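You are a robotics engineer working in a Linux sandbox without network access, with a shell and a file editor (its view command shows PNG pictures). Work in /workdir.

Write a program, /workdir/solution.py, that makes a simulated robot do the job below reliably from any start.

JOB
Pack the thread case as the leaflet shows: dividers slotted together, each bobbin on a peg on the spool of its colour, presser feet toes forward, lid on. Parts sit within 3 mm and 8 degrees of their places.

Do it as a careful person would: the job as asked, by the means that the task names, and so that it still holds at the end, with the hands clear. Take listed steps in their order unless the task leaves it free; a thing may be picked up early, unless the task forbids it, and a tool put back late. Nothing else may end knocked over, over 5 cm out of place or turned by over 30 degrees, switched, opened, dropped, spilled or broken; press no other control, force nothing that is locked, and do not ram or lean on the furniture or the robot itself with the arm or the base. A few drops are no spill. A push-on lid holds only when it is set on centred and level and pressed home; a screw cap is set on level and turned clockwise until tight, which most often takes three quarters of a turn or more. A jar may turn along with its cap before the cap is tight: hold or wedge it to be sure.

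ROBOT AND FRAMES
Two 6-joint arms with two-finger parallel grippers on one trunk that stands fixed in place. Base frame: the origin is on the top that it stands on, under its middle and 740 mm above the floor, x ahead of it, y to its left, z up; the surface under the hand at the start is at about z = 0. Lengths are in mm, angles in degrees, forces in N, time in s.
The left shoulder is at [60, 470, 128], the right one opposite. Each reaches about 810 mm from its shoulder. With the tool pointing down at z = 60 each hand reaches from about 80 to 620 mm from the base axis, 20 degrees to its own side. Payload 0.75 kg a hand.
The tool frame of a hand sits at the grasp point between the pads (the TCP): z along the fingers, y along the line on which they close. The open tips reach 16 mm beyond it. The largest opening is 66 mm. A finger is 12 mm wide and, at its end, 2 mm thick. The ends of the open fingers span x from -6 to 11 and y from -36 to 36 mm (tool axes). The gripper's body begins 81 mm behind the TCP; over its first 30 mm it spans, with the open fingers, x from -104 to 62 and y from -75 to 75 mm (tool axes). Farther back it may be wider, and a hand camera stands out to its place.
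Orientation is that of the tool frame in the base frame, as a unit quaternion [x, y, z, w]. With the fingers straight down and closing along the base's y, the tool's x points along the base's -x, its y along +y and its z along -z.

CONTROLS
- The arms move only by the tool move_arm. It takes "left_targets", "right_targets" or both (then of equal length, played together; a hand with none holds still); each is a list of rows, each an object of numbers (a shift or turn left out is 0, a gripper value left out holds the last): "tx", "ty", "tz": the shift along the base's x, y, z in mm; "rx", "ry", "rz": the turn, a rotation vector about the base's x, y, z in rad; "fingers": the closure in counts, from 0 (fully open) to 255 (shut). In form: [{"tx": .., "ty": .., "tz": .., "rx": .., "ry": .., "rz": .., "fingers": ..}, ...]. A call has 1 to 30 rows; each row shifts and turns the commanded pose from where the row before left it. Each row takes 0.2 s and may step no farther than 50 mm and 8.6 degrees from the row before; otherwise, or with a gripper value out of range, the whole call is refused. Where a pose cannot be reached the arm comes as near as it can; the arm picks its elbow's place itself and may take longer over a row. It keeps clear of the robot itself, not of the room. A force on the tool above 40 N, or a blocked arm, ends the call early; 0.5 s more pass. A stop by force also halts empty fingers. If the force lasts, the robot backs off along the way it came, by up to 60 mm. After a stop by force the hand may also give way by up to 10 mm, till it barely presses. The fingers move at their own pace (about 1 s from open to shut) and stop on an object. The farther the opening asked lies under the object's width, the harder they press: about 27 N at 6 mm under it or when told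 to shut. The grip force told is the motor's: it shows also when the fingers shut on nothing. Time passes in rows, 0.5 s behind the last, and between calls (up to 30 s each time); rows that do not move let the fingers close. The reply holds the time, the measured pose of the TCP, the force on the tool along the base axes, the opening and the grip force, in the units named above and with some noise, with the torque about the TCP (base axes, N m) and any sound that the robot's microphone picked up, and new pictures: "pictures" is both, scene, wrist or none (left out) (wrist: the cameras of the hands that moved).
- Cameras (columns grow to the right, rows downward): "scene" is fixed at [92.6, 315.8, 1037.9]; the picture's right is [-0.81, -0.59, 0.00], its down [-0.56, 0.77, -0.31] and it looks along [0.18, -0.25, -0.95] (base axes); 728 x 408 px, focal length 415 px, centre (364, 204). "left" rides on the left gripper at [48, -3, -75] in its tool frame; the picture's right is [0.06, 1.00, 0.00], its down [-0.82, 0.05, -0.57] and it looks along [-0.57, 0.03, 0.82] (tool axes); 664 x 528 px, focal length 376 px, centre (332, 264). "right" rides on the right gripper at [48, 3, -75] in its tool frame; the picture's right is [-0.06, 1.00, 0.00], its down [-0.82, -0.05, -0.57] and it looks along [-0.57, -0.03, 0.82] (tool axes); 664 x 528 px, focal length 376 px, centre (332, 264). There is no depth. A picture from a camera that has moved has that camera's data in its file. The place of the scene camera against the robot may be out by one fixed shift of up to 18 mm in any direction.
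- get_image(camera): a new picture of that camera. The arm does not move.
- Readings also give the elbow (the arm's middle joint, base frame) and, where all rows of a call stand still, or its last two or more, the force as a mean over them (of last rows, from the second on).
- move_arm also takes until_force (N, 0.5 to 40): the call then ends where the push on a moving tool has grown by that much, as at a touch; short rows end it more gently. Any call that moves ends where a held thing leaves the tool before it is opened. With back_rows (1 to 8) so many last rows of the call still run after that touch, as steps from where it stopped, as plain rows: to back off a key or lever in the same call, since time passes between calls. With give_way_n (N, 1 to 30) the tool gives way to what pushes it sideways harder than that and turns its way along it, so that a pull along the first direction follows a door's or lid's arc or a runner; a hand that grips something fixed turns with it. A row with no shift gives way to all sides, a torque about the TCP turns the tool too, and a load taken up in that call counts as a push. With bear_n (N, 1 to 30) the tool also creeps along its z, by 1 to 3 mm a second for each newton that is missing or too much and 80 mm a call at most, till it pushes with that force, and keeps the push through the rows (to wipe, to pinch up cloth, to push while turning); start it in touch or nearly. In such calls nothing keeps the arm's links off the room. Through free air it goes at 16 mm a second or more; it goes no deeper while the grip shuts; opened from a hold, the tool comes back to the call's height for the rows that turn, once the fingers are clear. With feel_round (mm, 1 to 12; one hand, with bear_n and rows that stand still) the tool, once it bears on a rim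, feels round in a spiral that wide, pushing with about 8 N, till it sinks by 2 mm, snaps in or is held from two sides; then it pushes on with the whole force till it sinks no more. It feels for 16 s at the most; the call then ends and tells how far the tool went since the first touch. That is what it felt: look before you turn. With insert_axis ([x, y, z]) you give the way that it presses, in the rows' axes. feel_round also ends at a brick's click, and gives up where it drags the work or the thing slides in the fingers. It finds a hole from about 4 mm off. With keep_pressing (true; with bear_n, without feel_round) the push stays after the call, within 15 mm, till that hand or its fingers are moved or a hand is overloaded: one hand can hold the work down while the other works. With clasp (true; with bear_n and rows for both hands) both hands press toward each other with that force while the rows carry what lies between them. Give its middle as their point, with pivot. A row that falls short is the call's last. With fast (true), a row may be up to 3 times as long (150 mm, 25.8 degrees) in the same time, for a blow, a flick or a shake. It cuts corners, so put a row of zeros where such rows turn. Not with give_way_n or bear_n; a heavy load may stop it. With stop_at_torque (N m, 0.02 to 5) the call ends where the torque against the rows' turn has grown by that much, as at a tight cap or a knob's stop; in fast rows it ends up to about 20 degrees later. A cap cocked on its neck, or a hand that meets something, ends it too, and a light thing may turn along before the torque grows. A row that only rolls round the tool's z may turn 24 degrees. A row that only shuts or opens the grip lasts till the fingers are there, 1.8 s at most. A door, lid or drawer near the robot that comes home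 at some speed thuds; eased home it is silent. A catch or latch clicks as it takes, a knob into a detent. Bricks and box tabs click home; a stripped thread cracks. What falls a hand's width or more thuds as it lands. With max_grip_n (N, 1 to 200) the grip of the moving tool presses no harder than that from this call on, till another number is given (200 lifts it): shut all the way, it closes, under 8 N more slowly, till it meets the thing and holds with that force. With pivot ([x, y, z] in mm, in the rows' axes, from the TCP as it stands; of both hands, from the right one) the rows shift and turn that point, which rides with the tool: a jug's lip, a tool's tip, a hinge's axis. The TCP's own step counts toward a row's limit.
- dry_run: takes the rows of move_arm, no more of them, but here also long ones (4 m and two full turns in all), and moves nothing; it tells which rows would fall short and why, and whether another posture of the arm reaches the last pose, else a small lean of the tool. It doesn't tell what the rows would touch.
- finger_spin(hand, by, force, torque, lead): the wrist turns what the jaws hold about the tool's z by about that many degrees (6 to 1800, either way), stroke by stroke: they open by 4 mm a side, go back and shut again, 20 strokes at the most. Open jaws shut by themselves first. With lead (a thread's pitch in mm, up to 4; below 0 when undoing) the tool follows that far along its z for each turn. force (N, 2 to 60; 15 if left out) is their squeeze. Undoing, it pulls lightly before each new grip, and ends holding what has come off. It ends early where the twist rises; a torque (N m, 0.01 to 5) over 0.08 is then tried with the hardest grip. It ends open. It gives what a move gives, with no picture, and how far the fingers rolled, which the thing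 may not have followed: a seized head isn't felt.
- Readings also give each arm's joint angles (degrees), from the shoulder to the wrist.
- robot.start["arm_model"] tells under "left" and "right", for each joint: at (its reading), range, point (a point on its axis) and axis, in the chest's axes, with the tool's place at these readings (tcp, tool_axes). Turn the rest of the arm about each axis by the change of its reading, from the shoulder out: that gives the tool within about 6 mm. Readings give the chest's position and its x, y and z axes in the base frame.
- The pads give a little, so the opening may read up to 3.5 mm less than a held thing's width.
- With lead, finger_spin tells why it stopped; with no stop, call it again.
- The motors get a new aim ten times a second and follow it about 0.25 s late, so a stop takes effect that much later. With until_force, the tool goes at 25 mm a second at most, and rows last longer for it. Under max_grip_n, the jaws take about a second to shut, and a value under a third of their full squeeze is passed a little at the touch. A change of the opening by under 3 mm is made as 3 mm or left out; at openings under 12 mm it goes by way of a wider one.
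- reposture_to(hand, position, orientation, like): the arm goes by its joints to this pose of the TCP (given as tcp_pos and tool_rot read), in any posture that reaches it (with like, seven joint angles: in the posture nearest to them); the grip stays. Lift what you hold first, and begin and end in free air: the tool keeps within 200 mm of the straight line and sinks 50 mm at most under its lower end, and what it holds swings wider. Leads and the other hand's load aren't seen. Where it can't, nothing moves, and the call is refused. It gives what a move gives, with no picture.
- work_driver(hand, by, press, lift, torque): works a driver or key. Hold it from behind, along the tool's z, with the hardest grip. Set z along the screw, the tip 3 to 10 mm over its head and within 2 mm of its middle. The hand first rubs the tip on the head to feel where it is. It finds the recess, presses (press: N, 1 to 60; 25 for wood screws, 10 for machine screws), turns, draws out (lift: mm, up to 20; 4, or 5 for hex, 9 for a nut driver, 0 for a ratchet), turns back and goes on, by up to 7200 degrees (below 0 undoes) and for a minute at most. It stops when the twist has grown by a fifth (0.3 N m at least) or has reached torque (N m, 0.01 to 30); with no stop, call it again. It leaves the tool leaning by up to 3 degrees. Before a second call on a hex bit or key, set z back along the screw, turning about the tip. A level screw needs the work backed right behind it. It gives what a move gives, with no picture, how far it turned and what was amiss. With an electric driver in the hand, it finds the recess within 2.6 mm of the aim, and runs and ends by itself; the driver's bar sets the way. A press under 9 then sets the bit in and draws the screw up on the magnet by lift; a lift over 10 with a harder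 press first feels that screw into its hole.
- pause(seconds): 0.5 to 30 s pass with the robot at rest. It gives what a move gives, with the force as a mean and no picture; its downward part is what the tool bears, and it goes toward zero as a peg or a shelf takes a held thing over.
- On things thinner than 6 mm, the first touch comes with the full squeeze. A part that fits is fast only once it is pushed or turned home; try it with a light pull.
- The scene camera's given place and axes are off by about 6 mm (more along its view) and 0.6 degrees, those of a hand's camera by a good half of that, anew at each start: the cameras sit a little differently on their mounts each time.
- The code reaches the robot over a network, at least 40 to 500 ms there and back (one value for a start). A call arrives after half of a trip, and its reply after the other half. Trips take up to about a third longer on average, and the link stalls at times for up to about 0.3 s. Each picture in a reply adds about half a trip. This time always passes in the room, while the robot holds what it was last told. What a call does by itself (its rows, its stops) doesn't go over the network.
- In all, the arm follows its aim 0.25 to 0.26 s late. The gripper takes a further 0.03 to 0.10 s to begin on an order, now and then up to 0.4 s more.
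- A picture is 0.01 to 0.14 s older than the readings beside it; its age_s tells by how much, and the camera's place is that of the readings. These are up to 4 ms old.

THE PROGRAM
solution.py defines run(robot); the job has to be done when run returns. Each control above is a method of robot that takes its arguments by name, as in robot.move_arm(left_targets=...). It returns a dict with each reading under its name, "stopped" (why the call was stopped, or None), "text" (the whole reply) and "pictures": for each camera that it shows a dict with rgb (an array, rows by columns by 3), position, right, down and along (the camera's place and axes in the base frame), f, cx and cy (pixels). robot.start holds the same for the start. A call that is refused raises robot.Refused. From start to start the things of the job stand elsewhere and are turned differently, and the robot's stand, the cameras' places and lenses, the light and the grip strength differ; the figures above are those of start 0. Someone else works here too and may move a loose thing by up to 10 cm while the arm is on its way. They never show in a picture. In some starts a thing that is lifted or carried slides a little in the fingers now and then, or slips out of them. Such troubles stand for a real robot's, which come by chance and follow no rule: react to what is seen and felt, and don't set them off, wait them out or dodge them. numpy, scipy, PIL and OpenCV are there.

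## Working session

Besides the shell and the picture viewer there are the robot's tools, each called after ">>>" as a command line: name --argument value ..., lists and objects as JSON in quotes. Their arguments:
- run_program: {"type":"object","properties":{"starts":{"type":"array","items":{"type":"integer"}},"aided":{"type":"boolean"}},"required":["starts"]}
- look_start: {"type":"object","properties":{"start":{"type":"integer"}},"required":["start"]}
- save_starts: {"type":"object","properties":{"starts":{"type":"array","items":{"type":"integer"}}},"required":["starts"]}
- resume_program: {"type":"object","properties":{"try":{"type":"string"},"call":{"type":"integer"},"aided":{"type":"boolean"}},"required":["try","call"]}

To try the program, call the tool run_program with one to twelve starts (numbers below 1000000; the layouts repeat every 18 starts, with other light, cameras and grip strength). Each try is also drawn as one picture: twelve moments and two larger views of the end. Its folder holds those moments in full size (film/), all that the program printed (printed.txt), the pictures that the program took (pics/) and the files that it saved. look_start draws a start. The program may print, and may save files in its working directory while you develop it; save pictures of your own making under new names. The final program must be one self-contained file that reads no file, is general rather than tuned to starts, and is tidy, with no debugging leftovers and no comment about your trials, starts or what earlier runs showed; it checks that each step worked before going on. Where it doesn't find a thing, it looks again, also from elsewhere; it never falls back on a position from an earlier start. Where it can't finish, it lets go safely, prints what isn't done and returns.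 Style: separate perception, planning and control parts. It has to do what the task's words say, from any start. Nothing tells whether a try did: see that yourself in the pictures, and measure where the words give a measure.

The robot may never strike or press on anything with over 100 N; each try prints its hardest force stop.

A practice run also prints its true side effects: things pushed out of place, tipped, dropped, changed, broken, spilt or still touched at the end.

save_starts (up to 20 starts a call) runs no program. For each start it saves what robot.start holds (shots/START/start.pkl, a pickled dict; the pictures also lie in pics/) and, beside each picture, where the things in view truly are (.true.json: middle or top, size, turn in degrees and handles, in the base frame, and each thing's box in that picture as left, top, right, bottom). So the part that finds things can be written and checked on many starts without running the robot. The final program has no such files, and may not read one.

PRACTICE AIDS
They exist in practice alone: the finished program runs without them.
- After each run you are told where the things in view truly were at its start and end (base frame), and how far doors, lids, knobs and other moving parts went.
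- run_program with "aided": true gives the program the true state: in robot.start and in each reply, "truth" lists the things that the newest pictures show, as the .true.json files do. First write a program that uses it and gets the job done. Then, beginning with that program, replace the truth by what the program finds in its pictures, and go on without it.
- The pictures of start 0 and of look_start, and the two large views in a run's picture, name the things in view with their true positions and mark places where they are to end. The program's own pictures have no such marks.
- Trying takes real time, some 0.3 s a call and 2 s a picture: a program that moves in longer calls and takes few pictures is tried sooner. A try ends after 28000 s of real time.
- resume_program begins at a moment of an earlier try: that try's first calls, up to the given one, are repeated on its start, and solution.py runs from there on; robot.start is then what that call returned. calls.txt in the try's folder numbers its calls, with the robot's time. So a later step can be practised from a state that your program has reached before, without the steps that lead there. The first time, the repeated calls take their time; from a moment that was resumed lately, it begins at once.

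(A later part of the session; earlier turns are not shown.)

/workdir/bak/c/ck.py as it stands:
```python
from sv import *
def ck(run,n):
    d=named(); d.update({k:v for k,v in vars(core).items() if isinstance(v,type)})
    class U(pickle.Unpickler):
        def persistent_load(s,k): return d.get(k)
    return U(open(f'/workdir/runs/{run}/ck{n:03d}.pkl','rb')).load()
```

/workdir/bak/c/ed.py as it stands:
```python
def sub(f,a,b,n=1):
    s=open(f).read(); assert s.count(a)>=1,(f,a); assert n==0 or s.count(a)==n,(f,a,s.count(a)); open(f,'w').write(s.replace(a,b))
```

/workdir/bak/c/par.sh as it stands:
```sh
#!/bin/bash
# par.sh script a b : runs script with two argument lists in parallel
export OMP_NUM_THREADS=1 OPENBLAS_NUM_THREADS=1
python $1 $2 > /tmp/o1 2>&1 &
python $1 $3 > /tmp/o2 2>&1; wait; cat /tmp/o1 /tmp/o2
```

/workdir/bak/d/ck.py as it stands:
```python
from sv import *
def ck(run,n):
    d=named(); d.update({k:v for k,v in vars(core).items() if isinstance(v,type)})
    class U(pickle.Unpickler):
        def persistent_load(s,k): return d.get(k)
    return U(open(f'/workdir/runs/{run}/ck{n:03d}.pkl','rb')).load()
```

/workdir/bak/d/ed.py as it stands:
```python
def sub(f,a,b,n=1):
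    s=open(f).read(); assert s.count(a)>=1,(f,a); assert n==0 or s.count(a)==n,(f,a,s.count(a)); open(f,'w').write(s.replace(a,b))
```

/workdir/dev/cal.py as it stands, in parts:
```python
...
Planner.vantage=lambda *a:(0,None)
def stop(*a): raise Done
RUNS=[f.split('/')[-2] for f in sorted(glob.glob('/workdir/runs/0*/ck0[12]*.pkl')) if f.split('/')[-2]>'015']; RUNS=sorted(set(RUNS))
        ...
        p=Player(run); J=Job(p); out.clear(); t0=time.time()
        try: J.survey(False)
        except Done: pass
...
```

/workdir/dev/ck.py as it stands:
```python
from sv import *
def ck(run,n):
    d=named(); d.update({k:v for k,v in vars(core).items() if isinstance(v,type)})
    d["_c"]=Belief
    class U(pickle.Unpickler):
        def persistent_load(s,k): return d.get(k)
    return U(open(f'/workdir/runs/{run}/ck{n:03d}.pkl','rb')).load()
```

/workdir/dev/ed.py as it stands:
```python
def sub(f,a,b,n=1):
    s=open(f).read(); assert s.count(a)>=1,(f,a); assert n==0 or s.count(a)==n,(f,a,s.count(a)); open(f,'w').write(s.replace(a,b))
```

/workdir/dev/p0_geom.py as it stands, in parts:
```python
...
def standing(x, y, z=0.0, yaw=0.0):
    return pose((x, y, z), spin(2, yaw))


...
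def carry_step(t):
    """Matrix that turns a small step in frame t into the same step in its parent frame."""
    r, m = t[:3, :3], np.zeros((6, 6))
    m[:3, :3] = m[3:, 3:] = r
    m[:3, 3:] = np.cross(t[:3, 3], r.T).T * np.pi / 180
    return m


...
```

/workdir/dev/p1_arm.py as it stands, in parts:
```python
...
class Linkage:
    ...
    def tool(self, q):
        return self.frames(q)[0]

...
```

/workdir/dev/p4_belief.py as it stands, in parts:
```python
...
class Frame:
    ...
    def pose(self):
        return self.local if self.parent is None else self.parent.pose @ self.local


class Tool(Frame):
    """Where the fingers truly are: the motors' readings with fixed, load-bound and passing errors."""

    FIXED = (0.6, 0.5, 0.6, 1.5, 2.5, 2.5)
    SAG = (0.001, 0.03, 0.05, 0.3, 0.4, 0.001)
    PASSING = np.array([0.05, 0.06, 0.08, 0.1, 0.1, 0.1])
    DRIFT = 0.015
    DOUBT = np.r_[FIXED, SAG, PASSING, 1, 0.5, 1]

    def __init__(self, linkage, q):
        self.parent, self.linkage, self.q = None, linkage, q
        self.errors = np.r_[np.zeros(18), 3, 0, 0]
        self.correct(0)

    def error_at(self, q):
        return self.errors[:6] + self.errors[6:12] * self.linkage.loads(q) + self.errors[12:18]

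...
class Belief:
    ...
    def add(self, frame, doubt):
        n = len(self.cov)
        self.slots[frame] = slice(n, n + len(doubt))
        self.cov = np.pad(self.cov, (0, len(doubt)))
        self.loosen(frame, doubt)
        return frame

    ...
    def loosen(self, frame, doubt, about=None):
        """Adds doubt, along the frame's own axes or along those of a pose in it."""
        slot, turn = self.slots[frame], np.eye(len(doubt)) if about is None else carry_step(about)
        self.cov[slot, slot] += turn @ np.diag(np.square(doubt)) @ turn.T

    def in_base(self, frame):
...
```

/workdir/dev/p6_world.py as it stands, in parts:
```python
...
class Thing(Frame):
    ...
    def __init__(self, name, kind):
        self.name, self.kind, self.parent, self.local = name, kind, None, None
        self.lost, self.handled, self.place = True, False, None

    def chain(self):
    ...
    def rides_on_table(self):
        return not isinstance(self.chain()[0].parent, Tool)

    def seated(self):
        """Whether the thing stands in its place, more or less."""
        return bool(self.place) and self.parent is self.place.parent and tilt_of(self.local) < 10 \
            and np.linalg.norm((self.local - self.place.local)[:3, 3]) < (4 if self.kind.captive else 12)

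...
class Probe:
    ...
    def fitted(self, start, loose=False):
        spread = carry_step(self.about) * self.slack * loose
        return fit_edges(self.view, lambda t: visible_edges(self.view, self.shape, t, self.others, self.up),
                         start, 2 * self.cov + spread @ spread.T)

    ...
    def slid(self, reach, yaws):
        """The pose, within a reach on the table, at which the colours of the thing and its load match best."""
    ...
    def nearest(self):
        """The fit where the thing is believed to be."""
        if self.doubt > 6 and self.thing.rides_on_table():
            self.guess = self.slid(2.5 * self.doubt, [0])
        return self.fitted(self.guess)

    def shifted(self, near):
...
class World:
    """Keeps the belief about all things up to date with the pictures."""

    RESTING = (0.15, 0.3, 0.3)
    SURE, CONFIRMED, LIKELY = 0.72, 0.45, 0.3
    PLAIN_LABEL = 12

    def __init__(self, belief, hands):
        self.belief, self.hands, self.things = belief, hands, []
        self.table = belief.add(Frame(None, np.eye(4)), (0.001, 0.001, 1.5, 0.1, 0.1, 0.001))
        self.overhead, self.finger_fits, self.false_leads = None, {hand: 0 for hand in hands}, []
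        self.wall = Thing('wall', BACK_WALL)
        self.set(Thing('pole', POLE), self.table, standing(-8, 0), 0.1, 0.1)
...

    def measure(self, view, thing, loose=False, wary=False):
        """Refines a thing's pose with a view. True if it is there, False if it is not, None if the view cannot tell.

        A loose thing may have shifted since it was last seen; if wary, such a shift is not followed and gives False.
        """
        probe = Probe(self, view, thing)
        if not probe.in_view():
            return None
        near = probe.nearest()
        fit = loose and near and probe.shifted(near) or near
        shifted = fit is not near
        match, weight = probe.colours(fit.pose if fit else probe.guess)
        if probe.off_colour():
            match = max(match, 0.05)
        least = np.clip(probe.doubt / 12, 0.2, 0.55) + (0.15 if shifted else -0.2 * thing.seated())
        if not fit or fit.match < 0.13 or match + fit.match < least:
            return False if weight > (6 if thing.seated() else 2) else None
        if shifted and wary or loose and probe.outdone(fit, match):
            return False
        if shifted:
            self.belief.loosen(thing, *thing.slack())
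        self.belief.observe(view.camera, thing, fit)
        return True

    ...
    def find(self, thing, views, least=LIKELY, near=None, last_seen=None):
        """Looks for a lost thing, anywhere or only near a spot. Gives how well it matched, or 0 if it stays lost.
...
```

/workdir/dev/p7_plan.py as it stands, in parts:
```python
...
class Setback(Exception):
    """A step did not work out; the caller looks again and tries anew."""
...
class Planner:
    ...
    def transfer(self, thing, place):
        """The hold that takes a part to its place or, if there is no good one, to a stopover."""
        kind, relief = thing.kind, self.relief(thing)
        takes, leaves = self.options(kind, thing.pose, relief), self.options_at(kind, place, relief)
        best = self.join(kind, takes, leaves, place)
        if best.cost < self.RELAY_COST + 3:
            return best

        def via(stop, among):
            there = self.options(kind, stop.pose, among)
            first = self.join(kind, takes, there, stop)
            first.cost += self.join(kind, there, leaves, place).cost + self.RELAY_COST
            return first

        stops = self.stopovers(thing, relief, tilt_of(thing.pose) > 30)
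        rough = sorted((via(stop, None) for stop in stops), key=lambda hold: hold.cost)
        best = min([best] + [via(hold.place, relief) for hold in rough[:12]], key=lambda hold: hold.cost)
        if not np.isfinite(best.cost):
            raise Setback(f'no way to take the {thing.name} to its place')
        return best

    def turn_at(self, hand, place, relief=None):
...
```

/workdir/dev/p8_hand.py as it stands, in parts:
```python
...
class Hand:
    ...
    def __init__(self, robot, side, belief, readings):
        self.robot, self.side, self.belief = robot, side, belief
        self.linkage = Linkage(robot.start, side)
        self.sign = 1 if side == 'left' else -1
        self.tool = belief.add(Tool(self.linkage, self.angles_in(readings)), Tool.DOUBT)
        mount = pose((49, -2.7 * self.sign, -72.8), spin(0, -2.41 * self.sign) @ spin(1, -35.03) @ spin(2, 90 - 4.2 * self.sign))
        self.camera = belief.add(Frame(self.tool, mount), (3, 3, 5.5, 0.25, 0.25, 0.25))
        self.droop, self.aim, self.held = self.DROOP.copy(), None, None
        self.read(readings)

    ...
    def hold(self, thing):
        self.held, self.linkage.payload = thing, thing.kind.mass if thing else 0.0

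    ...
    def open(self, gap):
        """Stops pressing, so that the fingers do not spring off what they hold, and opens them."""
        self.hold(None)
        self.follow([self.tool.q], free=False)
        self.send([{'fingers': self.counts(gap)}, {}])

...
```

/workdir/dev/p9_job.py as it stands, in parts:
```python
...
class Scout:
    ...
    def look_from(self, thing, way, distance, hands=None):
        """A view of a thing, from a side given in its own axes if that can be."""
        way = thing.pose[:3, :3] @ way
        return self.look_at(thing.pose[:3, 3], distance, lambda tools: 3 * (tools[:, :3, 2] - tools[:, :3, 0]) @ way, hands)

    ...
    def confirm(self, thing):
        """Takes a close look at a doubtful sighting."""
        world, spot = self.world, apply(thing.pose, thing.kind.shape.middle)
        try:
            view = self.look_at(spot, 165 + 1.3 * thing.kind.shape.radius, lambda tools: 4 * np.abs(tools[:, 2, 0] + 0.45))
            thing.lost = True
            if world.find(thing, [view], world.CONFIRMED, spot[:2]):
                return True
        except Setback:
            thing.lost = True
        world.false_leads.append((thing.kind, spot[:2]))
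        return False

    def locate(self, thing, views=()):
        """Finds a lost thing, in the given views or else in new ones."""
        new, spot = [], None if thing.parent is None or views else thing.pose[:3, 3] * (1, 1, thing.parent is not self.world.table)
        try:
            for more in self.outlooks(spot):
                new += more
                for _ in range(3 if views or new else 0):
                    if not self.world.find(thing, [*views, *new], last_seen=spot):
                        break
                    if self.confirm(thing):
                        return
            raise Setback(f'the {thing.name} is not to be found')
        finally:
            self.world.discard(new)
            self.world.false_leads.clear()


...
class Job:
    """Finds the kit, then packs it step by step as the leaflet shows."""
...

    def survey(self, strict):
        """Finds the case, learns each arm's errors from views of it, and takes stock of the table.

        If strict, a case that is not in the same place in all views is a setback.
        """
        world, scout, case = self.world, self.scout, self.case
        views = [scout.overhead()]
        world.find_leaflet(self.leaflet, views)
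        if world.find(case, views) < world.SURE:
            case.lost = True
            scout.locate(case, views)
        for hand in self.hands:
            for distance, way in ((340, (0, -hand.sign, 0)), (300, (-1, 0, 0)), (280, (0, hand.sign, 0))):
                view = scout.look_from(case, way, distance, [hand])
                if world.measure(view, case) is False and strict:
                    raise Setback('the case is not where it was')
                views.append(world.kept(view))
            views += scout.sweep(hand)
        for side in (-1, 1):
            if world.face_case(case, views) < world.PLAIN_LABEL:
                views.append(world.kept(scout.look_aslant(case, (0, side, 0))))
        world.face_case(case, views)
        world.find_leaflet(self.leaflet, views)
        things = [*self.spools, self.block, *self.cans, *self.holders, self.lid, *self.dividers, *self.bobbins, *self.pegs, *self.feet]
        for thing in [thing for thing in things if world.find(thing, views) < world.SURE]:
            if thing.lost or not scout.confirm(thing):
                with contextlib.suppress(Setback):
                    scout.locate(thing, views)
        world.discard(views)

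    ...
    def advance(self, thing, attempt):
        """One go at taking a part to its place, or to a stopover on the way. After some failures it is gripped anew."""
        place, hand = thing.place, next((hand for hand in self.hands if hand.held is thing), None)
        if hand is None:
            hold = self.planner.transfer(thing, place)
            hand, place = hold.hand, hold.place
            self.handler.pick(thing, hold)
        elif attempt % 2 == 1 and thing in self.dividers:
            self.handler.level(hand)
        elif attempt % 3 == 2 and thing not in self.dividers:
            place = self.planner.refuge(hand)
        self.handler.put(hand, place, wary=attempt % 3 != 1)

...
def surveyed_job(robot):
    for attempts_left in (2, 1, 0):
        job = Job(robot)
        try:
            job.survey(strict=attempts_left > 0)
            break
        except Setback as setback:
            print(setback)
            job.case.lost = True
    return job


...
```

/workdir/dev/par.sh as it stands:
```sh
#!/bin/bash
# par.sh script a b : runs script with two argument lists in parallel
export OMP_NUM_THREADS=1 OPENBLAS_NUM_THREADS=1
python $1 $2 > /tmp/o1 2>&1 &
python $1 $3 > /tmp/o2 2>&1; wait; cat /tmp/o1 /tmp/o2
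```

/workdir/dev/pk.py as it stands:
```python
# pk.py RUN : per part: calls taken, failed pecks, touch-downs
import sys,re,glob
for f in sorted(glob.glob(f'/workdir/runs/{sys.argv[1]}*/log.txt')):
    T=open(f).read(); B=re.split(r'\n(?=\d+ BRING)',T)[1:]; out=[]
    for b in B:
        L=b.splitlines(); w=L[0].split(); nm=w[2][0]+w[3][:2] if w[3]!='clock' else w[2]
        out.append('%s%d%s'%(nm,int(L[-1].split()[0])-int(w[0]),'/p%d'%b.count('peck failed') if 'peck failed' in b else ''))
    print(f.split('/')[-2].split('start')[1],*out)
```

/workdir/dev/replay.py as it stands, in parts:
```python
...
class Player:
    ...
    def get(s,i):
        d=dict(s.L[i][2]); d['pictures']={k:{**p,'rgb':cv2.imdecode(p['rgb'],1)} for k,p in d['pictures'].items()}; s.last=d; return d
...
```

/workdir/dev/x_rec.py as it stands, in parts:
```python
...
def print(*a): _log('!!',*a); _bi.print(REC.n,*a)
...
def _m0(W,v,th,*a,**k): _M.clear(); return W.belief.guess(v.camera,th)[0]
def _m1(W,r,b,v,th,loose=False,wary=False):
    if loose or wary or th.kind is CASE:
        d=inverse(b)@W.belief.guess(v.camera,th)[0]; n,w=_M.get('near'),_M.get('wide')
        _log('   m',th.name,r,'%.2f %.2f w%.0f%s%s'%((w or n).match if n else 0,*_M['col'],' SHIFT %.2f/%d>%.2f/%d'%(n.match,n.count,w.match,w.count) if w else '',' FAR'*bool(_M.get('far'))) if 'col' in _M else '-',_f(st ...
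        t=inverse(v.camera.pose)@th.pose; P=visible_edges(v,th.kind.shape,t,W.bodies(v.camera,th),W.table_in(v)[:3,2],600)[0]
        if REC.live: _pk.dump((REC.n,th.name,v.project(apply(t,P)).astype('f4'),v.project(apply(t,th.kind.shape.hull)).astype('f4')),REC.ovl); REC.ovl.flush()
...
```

```bash
cd /workdir/dev && python - <<'EOF'
from ed import sub
sub('cal.py',"def stop(","Player.pause=lambda p,seconds:p.start\ndef stop(")
EOF
time ./par.sh cal.py 0 1 | sort > /tmp/cal0.txt; cat /tmp/cal0.txt
```

```text
15_42 .45/2 .43/3 .54/7 .47/2 .45/3 .55/4 .42/1 3s
16_45 .49/4 .35/16 .53/4 .43/4 .43/5 .44/7 .30/4 2s
16_47 .50/3 .45/2 .45/3 .36/3 .41/9 .50/4 .45/3 2s
16_51 .45/3 .39/2 .44/10 .44/1 .43/11 .47/2 .33/2 2s
17_43 .41/1 .47/2 .42/0 .49/5 .43/10 .36/1 .49/6 2s
17_45 .49/4 .39/15 .52/3 .43/3 .43/3 .47/4 .30/6 2s
17_47 .50/3 .46/2 .43/2 .37/2 .40/8 .51/4 .48/3 2s
17_51 .45/3 .40/2 .45/10 .43/2 .44/12 .48/3 .33/1 3s
18_41 .49/6 .41/4 .53/3 .46/5 .48/4 .47/7 .34/5 3s
18_43 .41/1 .46/2 .41/1 .49/7 .42/11 .39/2 .49/5 2s
18_45 .49/4 .36/15 .52/5 .44/2 .42/4 .46/6 .29/5 2s
18_47 .50/3 .42/2 .44/2 .37/2 .41/9 .51/3 .48/3 3s
19_41 .49/6 .51/4 .56/5 .40/1 .35/3 .48/18 .47/7 2s
19_43 .41/1 .46/2 .44/2 .49/5 .43/9 .37/1 .49/5 2s
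19_45 .49/5 .43/9 .49/3 .34/5 .29/4 .42/16 .40/1 2s
19_47 .50/3 .47/2 .42/1 .38/3 .42/9 .50/3 .50/3 2s
20_54 .39/5 .44/7 .54/6 .44/3 .42/3 .44/3 .30/4 2s
20_57 .45/2 .40/11 .50/2 .47/4 .46/19 .48/7 .33/8 3s
20_62 .45/5 .40/3 .54/4 .42/3 .39/26 .49/27 .30/23 3s
20_64 .56/2 .51/16 .51/2 .44/1 .53/11 .47/5 .45/2 3s
20_66 .41/8 .40/2 .48/11 .48/1 .43/25 .46/7 .38/8 3s
20_67 .51/1 .42/10 .54/3 .46/5 .52/2 .42/3 .46/1 2s
20_68 .51/2 .50/4 .50/7 .44/2 .48/1 .49/1 .45/1 2s
20_70 .43/6 .39/6 .57/4 .41/3 .41/6 .44/3 .39/1 3s
20_71 .39/1 .42/2 .50/9 .46/5 .34/17 .42/41 .31/20 3s
22_73 .37/1 .48/9 .48/3 .43/1 .47/9 .44/9 .43/4 3s
22_74 .46/5 .40/5 .54/2 .40/3 .43/6 .47/3 .31/6 3s
22_76 .45/1 .43/5 .35/0 .51/2 .42/12 .43/2 .50/2 2s
22_83 .52/3 .44/2 .47/2 .49/3 .39/11 .51/6 .49/1 2s
22_84 .45/3 .40/1 .48/16 .47/4 .45/24 .46/8 .52/1 3s
22_86 .53/6 .49/5 .52/4 .46/2 .51/2 .51/3 .47/1 2s
22_88 .55/3 .38/10 .52/4 .42/3 .41/6 .47/5 .38/1 3s
23_100 .41/1 .49/18 .52/1 .47/1 .55/19 .51/1 .45/2 3s
23_103 .37/2 .42/13 .49/3 .43/6 .46/3 .35/4 .51/3 2s
23_105 .48/1 .43/4 .52/4 .49/9 .48/15 .51/5 .33/7 2s
23_93 .44/0 .40/10 .52/2 .45/3 .46/13 .50/6 .37/5 3s
23_95 .57/6 .40/5 .52/4 .46/5 .46/5 .42/4 .29/7 2s
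23_96 .43/7 .42/7 .55/6 .44/3 .44/4 .47/6 .38/1 2s
23_97 .35/5 .46/6 .41/0 .53/3 .47/8 .42/1 .52/2 2s
23_99 .44/4 .44/7 .51/4 .44/1 .41/9 .40/9 .27/5 3s
real	0m52.705s
user	1m41.288s
sys	0m2.447s
```

```bash
cd /workdir/dev && python cal.py 023_start98,020_start62,020_start71,020_start66,022_start84,022_start80,022_start75; cat > t.py <<'EOF'
from ck import *
import glob
for run in ['023_start98','020_start62','020_start71','022_start84','023_start100','023_start105','023_start93']:
    n=int(sorted(glob.glob(f'/workdir/runs/{run}/ck*.pkl'))[-1][-7:-4]); J=ck(run,n)
    for h in J.hands: print(run,h.side[0],h.tool.errors[:6],h.tool.errors[6:12],h.tool.errors[18:],h.camera.local[:3,3])
EOF
python t.py
```

```text
23_98 .42/1 .45/1 .55/7 .44/4 .31/56 .25/30 .14/13 3s [-1.9  0.  -0.1  1.6 -0.1 -0.7] [ 0.2 -2.  -0.6 -0.1  1.5  0.6]
20_62 .45/5 .40/3 .54/4 .42/3 .39/26 .49/27 .30/23 3s [-0.7 -0.4  0.1  1.6  0.  -1.4] [-0.8 -0.4 -0.1  2.9  2.1  2.4]
20_71 .39/1 .42/2 .50/9 .46/5 .34/17 .42/41 .31/20 3s [-0.9 -0.   0.   0.9  0.3 -0.6] [-0.2  0.2 -1.   4.2 -0.8  0.2]
20_66 .41/8 .40/2 .48/11 .48/1 .43/25 .46/7 .38/8 3s [ 0.7  0.   0.5  0.7 -1.6  0.6] [-1.7 -0.3  0.3  3.1  2.9 -2. ]
22_84 .45/3 .40/1 .48/16 .47/4 .45/24 .46/8 .52/1 3s [ 0.5  0.   0.4  0.7 -1.5  0.4] [-1.8 -0.3  0.2  3.1  2.6 -2.2]
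22_80 .40/4 .42/9 .49/6 .42/9 .44/37 .47/12 .33/11 2s [ 0.2 -0.4  0.2  1.4 -0.3 -1.1] [-1.8 -0.4 -0.1  4.4  2.9  2.5]
22_75 .44/6 .46/10 .47/4 .45/3 .45/17 .46/4 .31/10 3s [-1.3 -0.3  0.4  3.  -0.1 -1.2] [-1.  -0.2 -0.1  2.9  0.1 -2.9]
023_start98 l [-0.53 -0.19 -0.31  1.06 -0.62 -2.  ] [0.   0.   0.   0.11 0.09 0.  ] [ 3.49 -0.12 -1.52] [ 44.29   1.31 -69.79]
023_start98 r [-2.68  0.44 -0.88  3.82  2.92  2.04] [ 0.   -0.06 -0.02 -0.16 -0.16  0.  ] [2.84 0.59 0.81] [ 48.61   3.07 -79.83]
020_start62 l [-0.23 -0.83  0.4   1.2  -0.56 -1.08] [0.   0.02 0.01 0.32 0.28 0.  ] [ 3.37 -0.   -0.84] [ 47.49  -3.49 -72.66]
020_start62 r [-2.06 -0.54  0.08  4.29  2.63  1.82] [ 0.   -0.01 -0.    0.23  0.19  0.  ] [ 2.54 -0.34  1.01] [ 47.81   2.72 -77.75]
020_start71 l [-1.25 -0.43  0.08  0.79  0.5  -1.26] [ 0.    0.02  0.02 -0.01  0.2  -0.  ] [ 3.25  0.25 -0.62] [ 41.63  -1.81 -71.31]
020_start71 r [-1.41 -0.74  0.56  5.25 -2.41 -0.26] [ 0.   -0.   -0.01  0.13  0.04 -0.  ] [ 3.74 -0.43  0.78] [ 43.9    1.88 -69.96]
022_start84 l [ 0.48 -0.19  0.47  0.52 -1.6   0.15] [ 0.   -0.    0.03 -0.33  0.07 -0.  ] [ 3.43  0.01 -1.02] [ 46.74  -5.64 -69.97]
022_start84 r [-1.69 -0.36 -0.12  2.92  2.76 -1.74] [0.   0.01 0.   0.09 0.35 0.  ] [ 2.96 -0.1  -0.15] [ 44.75   2.1  -73.49]
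023_start100 l [ 2.11  0.43 -0.36 -5.92 -1.17  0.64] [ 0.   -0.    0.01  0.22  0.12 -0.  ] [3.12 0.1  1.16] [ 46.69  -4.33 -75.32]
023_start100 r [-0.75  0.12  0.11  2.15 -0.84 -2.32] [ 0.   -0.02 -0.01 -0.11 -0.08  0.  ] [ 3.74 -0.   -0.43] [ 42.81  -1.96 -70.12]
023_start105 l [ 0.48  0.34  0.08 -1.86  0.98  1.7 ] [ 0.    0.    0.    0.08  0.16 -0.  ] [3.24 0.03 0.18] [ 48.52  -3.78 -72.32]
023_start105 r [ 1.45  0.6   0.07 -2.34 -1.12  1.43] [ 0.   -0.01  0.01 -0.03 -0.01 -0.  ] [ 3.48 -0.13 -0.05] [ 40.14   1.66 -71.33]
023_start93 l [-1.47 -0.51  0.62  3.05 -0.44 -1.25] [ 0.    0.    0.04 -0.05  0.26 -0.  ] [ 3.05 -0.15 -0.23] [ 50.56  -2.43 -74.58]
023_start93 r [-0.94 -0.48 -0.02  2.76 -0.35 -3.12] [ 0.    0.01  0.02  0.11 -0.18 -0.  ] [ 3.52 -0.19  0.04] [ 42.35   0.95 -75.33]
```

```bash
cd /workdir/dev && cat > t.py <<'EOF'
from ck import *
import glob
E=[];C=[]
for d in sorted(glob.glob('/workdir/runs/02[0-9]_start*'))+glob.glob('/workdir/runs/019_start*'):
    f=sorted(glob.glob(d+'/ck*.pkl'))
    if len(f)<12: continue
    try: J=ck(d.split('/')[-1],int(f[-1][-7:-4]))
    except Exception as e: print(d,e); continue
    for h in J.hands: E.append(h.tool.errors[:6]); C.append(h.camera.local[:3,3]*(1,h.sign,1))
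E=np.array(E);print(len(E),E.mean(0),np.sqrt((E**2).mean(0)),np.abs(E).max(0)); print(np.corrcoef(E.T)); w,v=np.linalg.eigh(E.T@E/len(E)); print((v*np.sqrt(w)).T[::-1]); print(np.mean(C,0),np.std(C,0))
for k in (0,1): print(np.corrcoef(E[k::2].T)[[3,4,5]])
for j in (0,1,2):
    b=np.linalg.lstsq(E[:,3:],E[:,j],rcond=None)[0]; print(j,b,(E[:,j]-E[:,3:]@b).std())
EOF
python t.py
```

```text
56 [-0.22 -0.07 -0.09  0.34 -0.24 -0.65] [1.   0.47 0.41 2.41 1.56 2.11] [2.68 0.97 0.89 5.93 3.59 5.04]
[[ 1.    0.42 -0.02 -0.92 -0.43  0.12]
 [ 0.42  1.   -0.66 -0.5   0.16  0.05]
 [-0.02 -0.66  1.    0.14 -0.31  0.  ]
 [-0.92 -0.5   0.14  1.    0.22 -0.1 ]
 [-0.43  0.16 -0.31  0.22  1.   -0.03]
 [ 0.12  0.05  0.   -0.1  -0.03  1.  ]]
[[-0.94 -0.23  0.02  2.34  0.47 -0.72]
 [ 0.15  0.02 -0.03 -0.48 -0.31 -1.97]
 [ 0.08 -0.18  0.15  0.35 -1.45  0.15]
 [ 0.04 -0.33  0.35 -0.04  0.07 -0.01]
 [-0.27 -0.11 -0.08 -0.11 -0.03  0.01]
 [-0.09  0.14  0.14 -0.02 -0.01 -0.  ]]
[ 44.74  -2.81 -74.18] [2.9  2.11 3.66]
[[-0.94 -0.56  0.39  1.   -0.02 -0.3 ]
 [-0.17  0.35 -0.39 -0.02  1.   -0.14]
 [ 0.35  0.26  0.05 -0.3  -0.14  1.  ]]
[[-0.91 -0.43 -0.11  1.    0.47  0.17]
 [-0.65 -0.04 -0.23  0.47  1.    0.12]
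 [-0.12 -0.16 -0.22  0.17  0.12  1.  ]]
0 [-0.36 -0.13  0.03] 0.31101251408510455
1 [-0.11  0.09  0.  ] 0.38326044000104265
2 [ 0.03 -0.08  0.02] 0.3729765158847817
```

```bash
cd /workdir/dev && cat > t.py <<'EOF'
from ed import sub
sub('p6_world.py','''        """The fit where the thing is believed to be."""
        if self.doubt > 6 and self.thing.rides_on_table():
            self.guess = self.slid(2.5 * self.doubt, [0])
        return self.fitted(self.guess)
''','''        """The fit where the thing is believed to be. In great doubt, the best of several from where its colours are."""
        if self.doubt < 6 or not self.thing.rides_on_table():
            return self.fitted(self.guess)
        self.guess = self.slid(2.5 * self.doubt, [0])
        fits = [self.fitted(self.guess @ standing(0, 0, 0, yaw)) for yaw in ((0, -4, 4) if self.thing.kind.long else [0])]
        fits += [self.fitted(fit.pose) for fit in fits if fit and self.thing.kind.long]
        return max(filter(None, fits), key=lambda fit: fit.match, default=None)
''')
EOF
python t.py; python cal.py 023_start98,020_start62,020_start71,022_start80;  cat > t.py <<'EOF'
from ed import sub
sub('p4_belief.py','''    """Where the fingers truly are: the motors' readings with fixed, load-bound and passing errors."""

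    FIXED = (0.6, 0.5, 0.6, 1.5, 2.5, 2.5)
''','''    """Where the fingers truly are: the motors' readings with fixed, load-bound and passing errors.

    Much of the fixed error is a twist of the whole arm, which turns the fingers but hardly shifts them.
    """

    FIXED = (0.5, 0.5, 0.55, 1.0, 2.2, 2.5)
    TWIST = (-1.15, -0.3, 0, 3, 0, 0)
''')
sub('p4_belief.py',"    DOUBT = np.r_[FIXED, SAG, PASSING, 1, 0.5, 1]\n","    DOUBT = np.vstack([np.diag(np.r_[FIXED, SAG, PASSING, 1, 0.5, 1]), np.r_[TWIST, np.zeros(15)]])\n")
sub('p4_belief.py','''        n = len(self.cov)
        self.slots[frame] = slice(n, n + len(doubt))
        self.cov = np.pad(self.cov, (0, len(doubt)))
''','''        first, size = len(self.cov), np.shape(doubt)[-1]
        self.slots[frame] = slice(first, first + size)
        self.cov = np.pad(self.cov, (0, size))
''')
sub('p4_belief.py','''        """Adds doubt, along the frame's own axes or along those of a pose in it."""
        slot, turn = self.slots[frame], np.eye(len(doubt)) if about is None else carry_step(about)
        self.cov[slot, slot] += turn @ np.diag(np.square(doubt)) @ turn.T
''','''        """Adds doubt (a value for each unknown, or rows of joint steps), in the frame's own axes or those of a pose in it."""
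        slot, steps = self.slots[frame], np.diag(doubt) if np.ndim(doubt) == 1 else doubt
        steps = steps if about is None else steps @ carry_step(about).T
        self.cov[slot, slot] += steps.T @ steps
''')
sub('p8_hand.py',"pose((49, -2.7 * self.sign, -72.8)","pose((46, -2.7 * self.sign, -74)")
sub('p8_hand.py',"(3, 3, 5.5, 0.25, 0.25, 0.25)","(3.5, 3, 5.5, 0.25, 0.25, 0.25)")
EOF
python t.py; python cal.py 023_start98,020_start62,020_start71,022_start80; ./par.sh cal.py 0 1 | sort > /tmp/cal1.txt; python - <<'EOF'
import numpy as np,re
for f in ('/tmp/cal0.txt','/tmp/cal1.txt'):
    A=np.array([[list(map(float,x.split('/'))) for x in l.split()[1:8]] for l in open(f)]); print(A[...,0].mean(0).round(3),A[...,0].min(0),A[...,1].mean(0).round(1),A[...,1].max(0))
EOF
```

```text
23_98 .42/3 .45/1 .55/5 .45/5 .35/55 .27/44 .16/14 5s [-1.7  0.2 -0.3  1.7  0.  -0.4] [-0.1 -1.7 -1.   0.4  1.9  0.4]
20_62 .46/5 .42/4 .54/4 .42/3 .43/26 .52/10 .33/18 5s [ 0.  -0.3  0.1  1.4 -0.2 -1.3] [-2.  -0.2 -0.3  4.4  3.2  2.3]
20_71 .40/1 .43/2 .50/10 .47/5 .42/15 .45/10 .33/8 5s [-0.7 -0.3  0.3  0.7  0.3 -0.9] [-0.7 -0.4  0.   4.9 -1.6  0.1]
22_80 .42/4 .43/8 .49/5 .43/9 .44/35 .46/13 .34/11 5s [ 0.2 -0.3  0.2  1.4 -0.3 -1.2] [-1.8 -0.4 -0.1  4.4  2.9  2.6]
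23_98 .42/3 .44/1 .54/6 .44/5 .37/11 .52/14 .43/9 5s [-0.3 -0.4  0.3  1.4 -0.4 -1.3] [-2.2 -0.3  0.1  4.4  2.4  1.7]
20_62 .46/5 .41/2 .54/5 .42/3 .43/12 .51/10 .34/15 5s [-0.  -0.3  0.   1.4 -0.3 -1.3] [-2.1 -0.3 -0.2  4.5  3.1  2. ]
20_71 .40/1 .43/1 .50/11 .47/5 .43/14 .45/5 .32/5 5s [-0.8 -0.2  0.2  0.7  0.3 -1.1] [-0.9 -0.5  0.1  5.  -1.7  0.1]
22_80 .42/4 .44/4 .48/3 .42/9 .45/14 .45/15 .33/8 5s [ 0.3 -0.2  0.   1.3 -0.2 -0.8] [-1.9 -0.4 -0.1  4.5  3.   2.3]
[0.461 0.431 0.492 0.443 0.436 0.459 0.404] [0.35 0.35 0.35 0.34 0.29 0.35 0.27] [3.3 6.3 4.1 3.2 9.2 6.4 4.4] [ 8. 18. 16.  9. 26. 41. 23.]
[0.468 0.435 0.49  0.442 0.448 0.46  0.404] [0.36 0.37 0.36 0.34 0.3  0.34 0.26] [5.8 4.4 4.2 3.4 5.8 4.7 4.4] [22. 12. 16.  7. 16. 21. 18.]
```

```bash
cd /workdir/runs && grep -h "^[0-9]* find [a-z ]* 1 " 019*/log.txt 02*/log.txt | grep -v "^[56] " | sed 's/^[0-9]* find //; s/ 1 / /; s/ \[.*//' | awk '{s=$NF; $NF=""; a[$0]=a[$0]" "s} END{for(k in a) print k,":",a[k]}'; grep -h "^2[1-3] find" 02*/log.txt | sed 's/^[0-9]* find //; s/ 1[5-7] / /; s/ \[.*//' | awk '{s=$NF; $NF=""; if (s<0.75) a[$0]=a[$0]" "s} END{for(k in a) print k,":",a[k]}'
```

```text
lid  :  1.19 0.92
foot block  :  0.58 0.73
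red spool  :  0.94 0.89 0.97 1.06 0.97 1.04
pin tin  :  1.03
purple spool  :  1.03 1.10
oil bottle  :  1.14 1.03 0.97 0.84 0.67
white foot  :  0.00 0.50
peg  :  0.65 0.55 0.53 0.00 0.00 0.00 0.00 0.00 0.44 0.00 0.43 0.00 0.35 0.00 1.08 0.00 0.00 0.00 0.00 0.00 0.40 0.00 0.34 0.00 0.00 0.35 0.00 0.33 0.00 0.00 0.00 0.00 0.35 0.00 0.38 0.00 0.00 0.00 0.35 0.00 0.31 0.00 0.00 0.00 0.00 0.39 0.00 0.31 0.00 0.34 0.00 0.47 0.00 0.37 0.00 0.00 0.40 0.00 0.36 0.00 0.00 0.00 0.41 0.00 0.37 0.00 0.00 0.45 0.00 0.37 0.00 0.00 0.43 0.00 0.34 0.00 0.30 0.00 0.42 0.00 0.39 0.00 0.31 0.00 0.00 0.00 0.00 0.00 0.00 0.00 0.00 0.00 0.00 0.00 0.00 0.00 0.00 0.00 0.00 0.00 0.00 0.00 0.00 0.00 0.76 0.00 0.92 0.65 0.95 0.90 0.56 0.93 1.30 1.32 1.19 1.34 1.48
teal bobbin  :  0.59 0.63 0.61 0.65 0.60 0.63 0.61 0.59
gold foot  :  0.51 0.56 0.52 0.56 0.63 0.81 0.87 0.90 0.95 0.88 0.93 0.90 0.97 0.88 0.94 0.91 0.95 0.92 0.93 0.88 0.95 0.81 0.95 0.84 0.97 0.91 0.96 0.93
teal spool  :  0.98 0.90 1.04 0.92 1.08 1.06 0.81 0.84 0.91 1.11 0.99 1.02 0.94 0.84 0.81
black foot  :  0.81 0.00 0.83 0.47 0.62 0.00 0.65 0.00 0.69 0.00 0.00 0.00 0.00 0.00 0.00 0.00 0.00 0.59 0.74 0.00 0.00 0.00 0.46
purple bobbin  :  0.64 0.74 0.79 0.82 0.78 0.72
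red bobbin  :  0.00 0.00 0.00 0.00 1.04
lid  :  0.74
teal bobbin 1  :  0.63 0.61 0.65 0.60 0.63 0.61
pin tin  :  0.69
oil bottle  :  0.72 0.69 0.46
white foot  :  0.38
peg  :  0.41 0.64 0.63 0.64 0.69 0.59 0.48
teal bobbin  :  0.59 0.67 0.74 0.73 0.71 0.61 0.74 0.65 0.73 0.64 0.73 0.74 0.00
purple bobbin 1  :  0.72
peg 1  :  0.00 0.00 0.56
gold foot  :  0.70 0.68
black foot  :  0.73 0.68 0.45
teal spool  :  0.73 0.66
purple bobbin  :  0.69 0.74 0.72 0.64 0.72
red bobbin  :  0.58
black foot 1  :  0.74
```

```bash
cd /workdir/dev && cat > t.py <<'EOF'
from ed import sub
sub('p6_world.py',"        self.lost, self.handled, self.place = True, False, None\n","        self.lost, self.elusive, self.handled, self.place = True, False, False, None\n")
sub('p6_world.py',"SURE, CONFIRMED, LIKELY = 0.72, 0.45, 0.3","SURE, CONFIRMED, PASSABLE, LIKELY = 0.72, 0.55, 0.45, 0.3")
sub('p9_job.py',"world.find(thing, [view], world.CONFIRMED, spot[:2])","world.find(thing, [view], world.PASSABLE if thing.elusive else world.CONFIRMED, spot[:2])")
sub('p9_job.py','''        """Takes a close look at a doubtful sighting."""''','''        """Takes a close look at a doubtful sighting. Once a whole search has failed, a weaker match will do."""''')
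sub('p9_job.py','''        new, spot = [], None if thing.parent is None or views else thing.pose[:3, 3] * (1, 1, thing.parent is not self.world.table)
''','''        new, spot = [], None
        if thing.parent and not views and not thing.elusive:
            spot = thing.pose[:3, 3] * (1, 1, thing.parent is not self.world.table)
''')
sub('p9_job.py','''                    if self.confirm(thing):
                        return
            raise''','''                    if self.confirm(thing):
                        thing.elusive = False
                        return
            thing.elusive = True
            raise''')
sub('p9_job.py','''            hold = self.planner.transfer(thing, place)
            hand, place''','''            hold = self.planner.transfer(thing, place)
            if not np.isfinite(hold.cost):
                thing.lost = True
                raise Setback(f'no way to take the {thing.name} to its place')
            hand, place''')
sub('p7_plan.py','''        best = min([best] + [via(hold.place, relief) for hold in rough[:12]], key=lambda hold: hold.cost)
        if not np.isfinite(best.cost):
            raise Setback(f'no way to take the {thing.name} to its place')
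        return best
''','''        return min([best] + [via(hold.place, relief) for hold in rough[:12]], key=lambda hold: hold.cost)
''')
sub('p9_job.py','''    def survey(self, strict):
        """Finds the case, learns each arm's errors from views of it, and takes stock of the table.

        If strict, a case that is not in the same place in all views is a setback.
        """''','''    def survey(self, retries):
        """Finds the case, learns each arm's errors from views of it, and takes stock of the table.

        While there are retries, each with other views, a case that does not fit all views well is a setback.
        """''')
sub('p9_job.py','''            for distance, way in ((340, (0, -hand.sign, 0)), (300, (-1, 0, 0)), (280, (0, hand.sign, 0))):
                view = scout.look_from(case, way, distance, [hand])
                if world.measure(view, case) is False and strict:
''','''            ways = np.roll([(0, -hand.sign, 0), (-1, 0, 0), (0, hand.sign, 0)], retries + 1, 0)
            for distance, way in zip((340, 300, 280), ways):
                view = scout.look_from(case, way, distance, [hand])
                if world.measure(view, case, least=0.62 * bool(retries)) is False and retries:
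''')
sub('p9_job.py','''    for attempts_left in (2, 1, 0):
        job = Job(robot)
        try:
            job.survey(strict=attempts_left > 0)''','''    for retries in (2, 1, 0):
        job = Job(robot)
        try:
            job.survey(retries)''')
sub('p6_world.py',"def measure(self, view, thing, loose=False, wary=False):","def measure(self, view, thing, loose=False, wary=False, least=0):")
sub('p6_world.py',"        least = np.clip(probe.doubt / 12, 0.2, 0.55) + (0.15 if shifted else -0.2 * thing.seated())\n","        least = max(least, np.clip(probe.doubt / 12, 0.2, 0.55) + (0.15 if shifted else -0.2 * thing.seated()))\n")
sub('x_rec.py',"def _m1(W,r,b,v,th,loose=False,wary=False):","def _m1(W,r,b,v,th,loose=False,wary=False,least=0):")
sub('cal.py',"J.survey(False)","J.survey(2)")
EOF
python t.py; cd ../runs; awk '$1>6 && $1<21 && $3=="case" {print $5+$6, FILENAME}' 019*/log.txt 02*/log.txt | sort -n | head -8; cd ../dev; python pk.py 023
```

```text
0.46 023_start98/log.txt
0.83 023_start98/log.txt
0.9 023_start99/log.txt
0.96 020_start54/log.txt
0.98 020_start66/log.txt
0.98 022_start75/log.txt
0.98 023_start105/log.txt
1 020_start66/log.txt
100 ldi19 sdi16 sdi19 rsp20 tsp14 psp14 peg20 peg16 peg19 rbo17 tbo19 pbo20 fbl23 obo14 pti14 gfo117/p28 wfo20 bfo19 lid26
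103 ldi20 sdi19 sdi18 rsp25 tsp14 psp19 peg26 peg21 peg18 rbo18 tbo16 pbo18 fbl20 obo22 pti47 gfo34 wfo17 bfo21 lid50
105 ldi17 sdi18 sdi23 rsp30 tsp35 psp20 peg16 peg21 peg16 rbo19 tbo22 pbo20 fbl19 obo23 pti21 gfo24 wfo18 bfo25/p1 lid27
93 ldi43 sdi19 sdi22 rsp22 tsp25 psp16 peg18 peg32 peg19 rbo20 tbo20 pbo17 fbl41 obo19 pti20 gfo20 wfo28/p1 bfo23 lid49
95 ldi18 sdi21 sdi16 rsp17 tsp24 psp14 peg16 peg17 peg19 rbo21/p1 tbo17 pbo24/p1 fbl38 obo16 pti19 gfo21 wfo23 bfo18 lid30
96 ldi44 sdi20 sdi19 rsp18 tsp28 psp20 peg26/p1 peg20 peg22 rbo15 tbo16 pbo54 fbl33 obo22 pti17 gfo41/p1 wfo18 bfo21 fbl39 lid28
97 ldi22 sdi17 sdi16 rsp15 tsp19 psp16 peg16 peg28 peg19 rbo17 tbo15 pbo17 fbl40 obo18 pti44 gfo32 wfo18 bfo24 lid30
98 ldi20 sdi17 sdi15 rsp21 tsp25 psp20 peg16 peg24 peg35 rbo18 tbo18 pbo34/p1 fbl25 obo20 pti17 gfo45/p8 wfo1
99 ldi21 sdi18 sdi16 rsp19 tsp18 psp21 peg19 peg19 peg18 rbo18/p1 tbo15 pbo20 fbl28 obo15 pti29 gfo16 wfo17 bfo23 lid29
```

```bash
cd /workdir/dev && n=$(grep "BRING gold" ../runs/023_start100/log.txt | cut -d' ' -f1); ./lg 023_start100 $n 400 "settle|m case|peck failed" | cut -c1-110 | awk '!/g miss/ || ++k%3==0' | head -70
```

```text
286 m pin tin .94 .25 w40 [-.7 .2 -.3 0 0 0]
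286 put off [0 -1.2 -.1 0 0]
286 BRING gold foot clock 645.9 cpu 179 real 1400
286 PICK gold foot right cost 4.9 [562.1 -304.4 -.9] grip [0 5.4 33.0] 90 lean 30 to foot block
287 m gold foot .36 .30 w40 [.3 -.5 0 0 0 -.6]
288 m gold foot .33 .22 w40 [-.5 .1 0 .1 .1 .1]
291 picked gap 7.3 [0 -.5 1.1 .1 0 0]
292 m gold foot .38 .34 w32 [-.1 .7 .4 .3 .2 -.1]
292 m foot block .38 .79 w6 [.1 -.3 -.3 0 .3 .1]
292 true-est [-.4 -.7 1.1]
293 m gold foot .41 .36 w32 [0 0 .1 -.2 0 0]
293 m foot block .44 .51 w10 [-.1 .1 -.3 0 0 0]
293 true-est [-.5 0 .8]
298 g miss [-.1 .4 5.5] F [-.8 4.7 11.6]
308 g miss [.1 1.3 5.6] F [-.4 4.1 11.9]
317 g miss [.4 .8 5.5] F [-.6 5.0 9.4]
326 g miss [.5 1.3 5.9] F [-2.0 2.2 10.4]
333 g miss [.5 2.2 5.7] F [-1.1 3.6 11.1]
334 !! the gold foot does not go home
337 m gold foot .35 .30 w32 [-.1 .5 0 .6 0 -.2]
337 m foot block .43 .82 w5 [1.3 -.9 .2 0 0 -.3]
337 true-est [-1.0 .2 .9]
338 m gold foot .41 .35 w32 [0 0 .1 -.2 0 0]
338 m foot block .44 .56 w11 [-.1 -.2 -.4 0 .1 -.1]
338 true-est [-.9 .5 .9]
340 g miss [.1 1.2 5.6] F [-1.2 6.4 11.0]
348 g miss [.4 .9 6.0] F [.1 4.1 9.5]
356 g miss [-.1 .1 5.3] F [-.3 2.7 8.8]
365 g miss [-.1 .7 5.9] F [-.1 4.6 11.1]
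374 g miss [0 1.1 5.4] F [-.3 4.8 10.1]
377 !! the gold foot does not go home
379 g miss [.2 -.7 -.8] F [.3 -.1 -5.2]
380 m gold foot .42 .33 w32 [.1 .5 -.3 1.7 -.1 .2]
381 m gold foot .47 .33 w32 [0 0 0 -.1 .1 0]
383 opening +14
387 m gold foot .51 .46 w40 [.5 .2 -.5 -.1 .2 .1]
387 put off [1.3 .8 -.1 .1 0]
387 PICK gold foot right cost 0 [68.6 -139.3 -.3] grip [0 5.4 20.0] 90 lean 0 to foot block
388 m gold foot .72 .42 w40 [-.2 .1 .1 0 0 .3]
389 m gold foot .71 .38 w40 [.1 .1 -.6 .1 0 0]
393 picked gap 6.9 [0 -.1 .5 .2 0 0]
394 m gold foot .54 .27 w25 [.1 -.2 0 -.1 -.4 0]
394 m foot block .41 .49 w28 [.1 -1.1 -.3 0 0 .3]
394 true-est [.6 -.3 1.0]
395 m gold foot .57 .28 w26 [0 0 .1 -.1 -.1 -.1]
395 m foot block .40 .54 w26 [0 -.1 .3 0 0 0]
395 true-est [.7 -.3 1.0]
397 g miss [.3 0 .3] F [.9 .8 3.5]
399 m gold foot .55 .13 w26 [0 .1 -.2 -.1 0 0]
399 m foot block .39 .51 w21 [.3 -.5 .4 -.1 -.1 .5]
399 true-est [.8 0 .7]
399 opening +14
```

```bash
cd /workdir/dev && python show.py 023_start100 0.9 293 338 395; cat > t.py <<'EOF'
from replay import *
p=Player('023_start100')
for n in (293,296,298,308,317,326,333,338,340,356,395):
    d=p.get(n); print(n,[(t['name'][:6],t['centre'],t['yaw'],t['tilt'],t['foot_top_z']) for t in d.get('truth') or [] if t['name'][:4] in('gold','foot','oil ')])
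EOF
python t.py
```

```text
293 [('foot b', [263.0, -48.0, 25.0], 62.0, 0, [6.0, 44.0]), ('gold p', [253.0, -64.0, 73.0], 62.0, 0, [54.0, 92.0])]
296 [('foot b', [263.0, -48.0, 25.0], 62.0, 0, [6.0, 44.0]), ('gold p', [253.0, -63.0, 63.0], 62.0, 0, [44.0, 82.0])]
298 [('foot b', [263.0, -48.0, 25.0], 62.0, 0, [6.0, 44.0]), ('gold p', [253.0, -64.0, 63.0], 63.0, 1, [43.0, 82.0])]
308 [('foot b', [264.0, -47.0, 25.0], 61.0, 0, [6.0, 44.0]), ('gold p', [254.0, -64.0, 63.0], 62.0, 1, [43.0, 82.0])]
317 [('foot b', [264.0, -47.0, 25.0], 62.0, 0, [6.0, 44.0]), ('gold p', [254.0, -66.0, 63.0], 61.0, 0, [44.0, 82.0])]
326 [('foot b', [264.0, -48.0, 25.0], 61.0, 0, [6.0, 44.0]), ('gold p', [255.0, -61.0, 63.0], 62.0, 1, [44.0, 82.0])]
333 [('foot b', [265.0, -48.0, 25.0], 61.0, 0, [6.0, 44.0]), ('gold p', [252.0, -61.0, 63.0], 62.0, 0, [44.0, 82.0])]
338 [('foot b', [265.0, -48.0, 25.0], 61.0, 0, [6.0, 44.0]), ('gold p', [254.0, -63.0, 75.0], 62.0, 0, [56.0, 94.0])]
340 [('foot b', [265.0, -48.0, 25.0], 61.0, 0, [6.0, 44.0]), ('gold p', [255.0, -63.0, 63.0], 61.0, 1, [43.0, 82.0])]
356 [('foot b', [266.0, -47.0, 25.0], 62.0, 0, [6.0, 44.0]), ('gold p', [254.0, -62.0, 62.0], 62.0, 2, [43.0, 82.0])]
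395 [('foot b', [266.0, -48.0, 25.0], 62.0, 0, [6.0, 44.0]), ('gold p', [258.0, -64.0, 74.0], 62.0, 1, [54.0, 93.0])]
```

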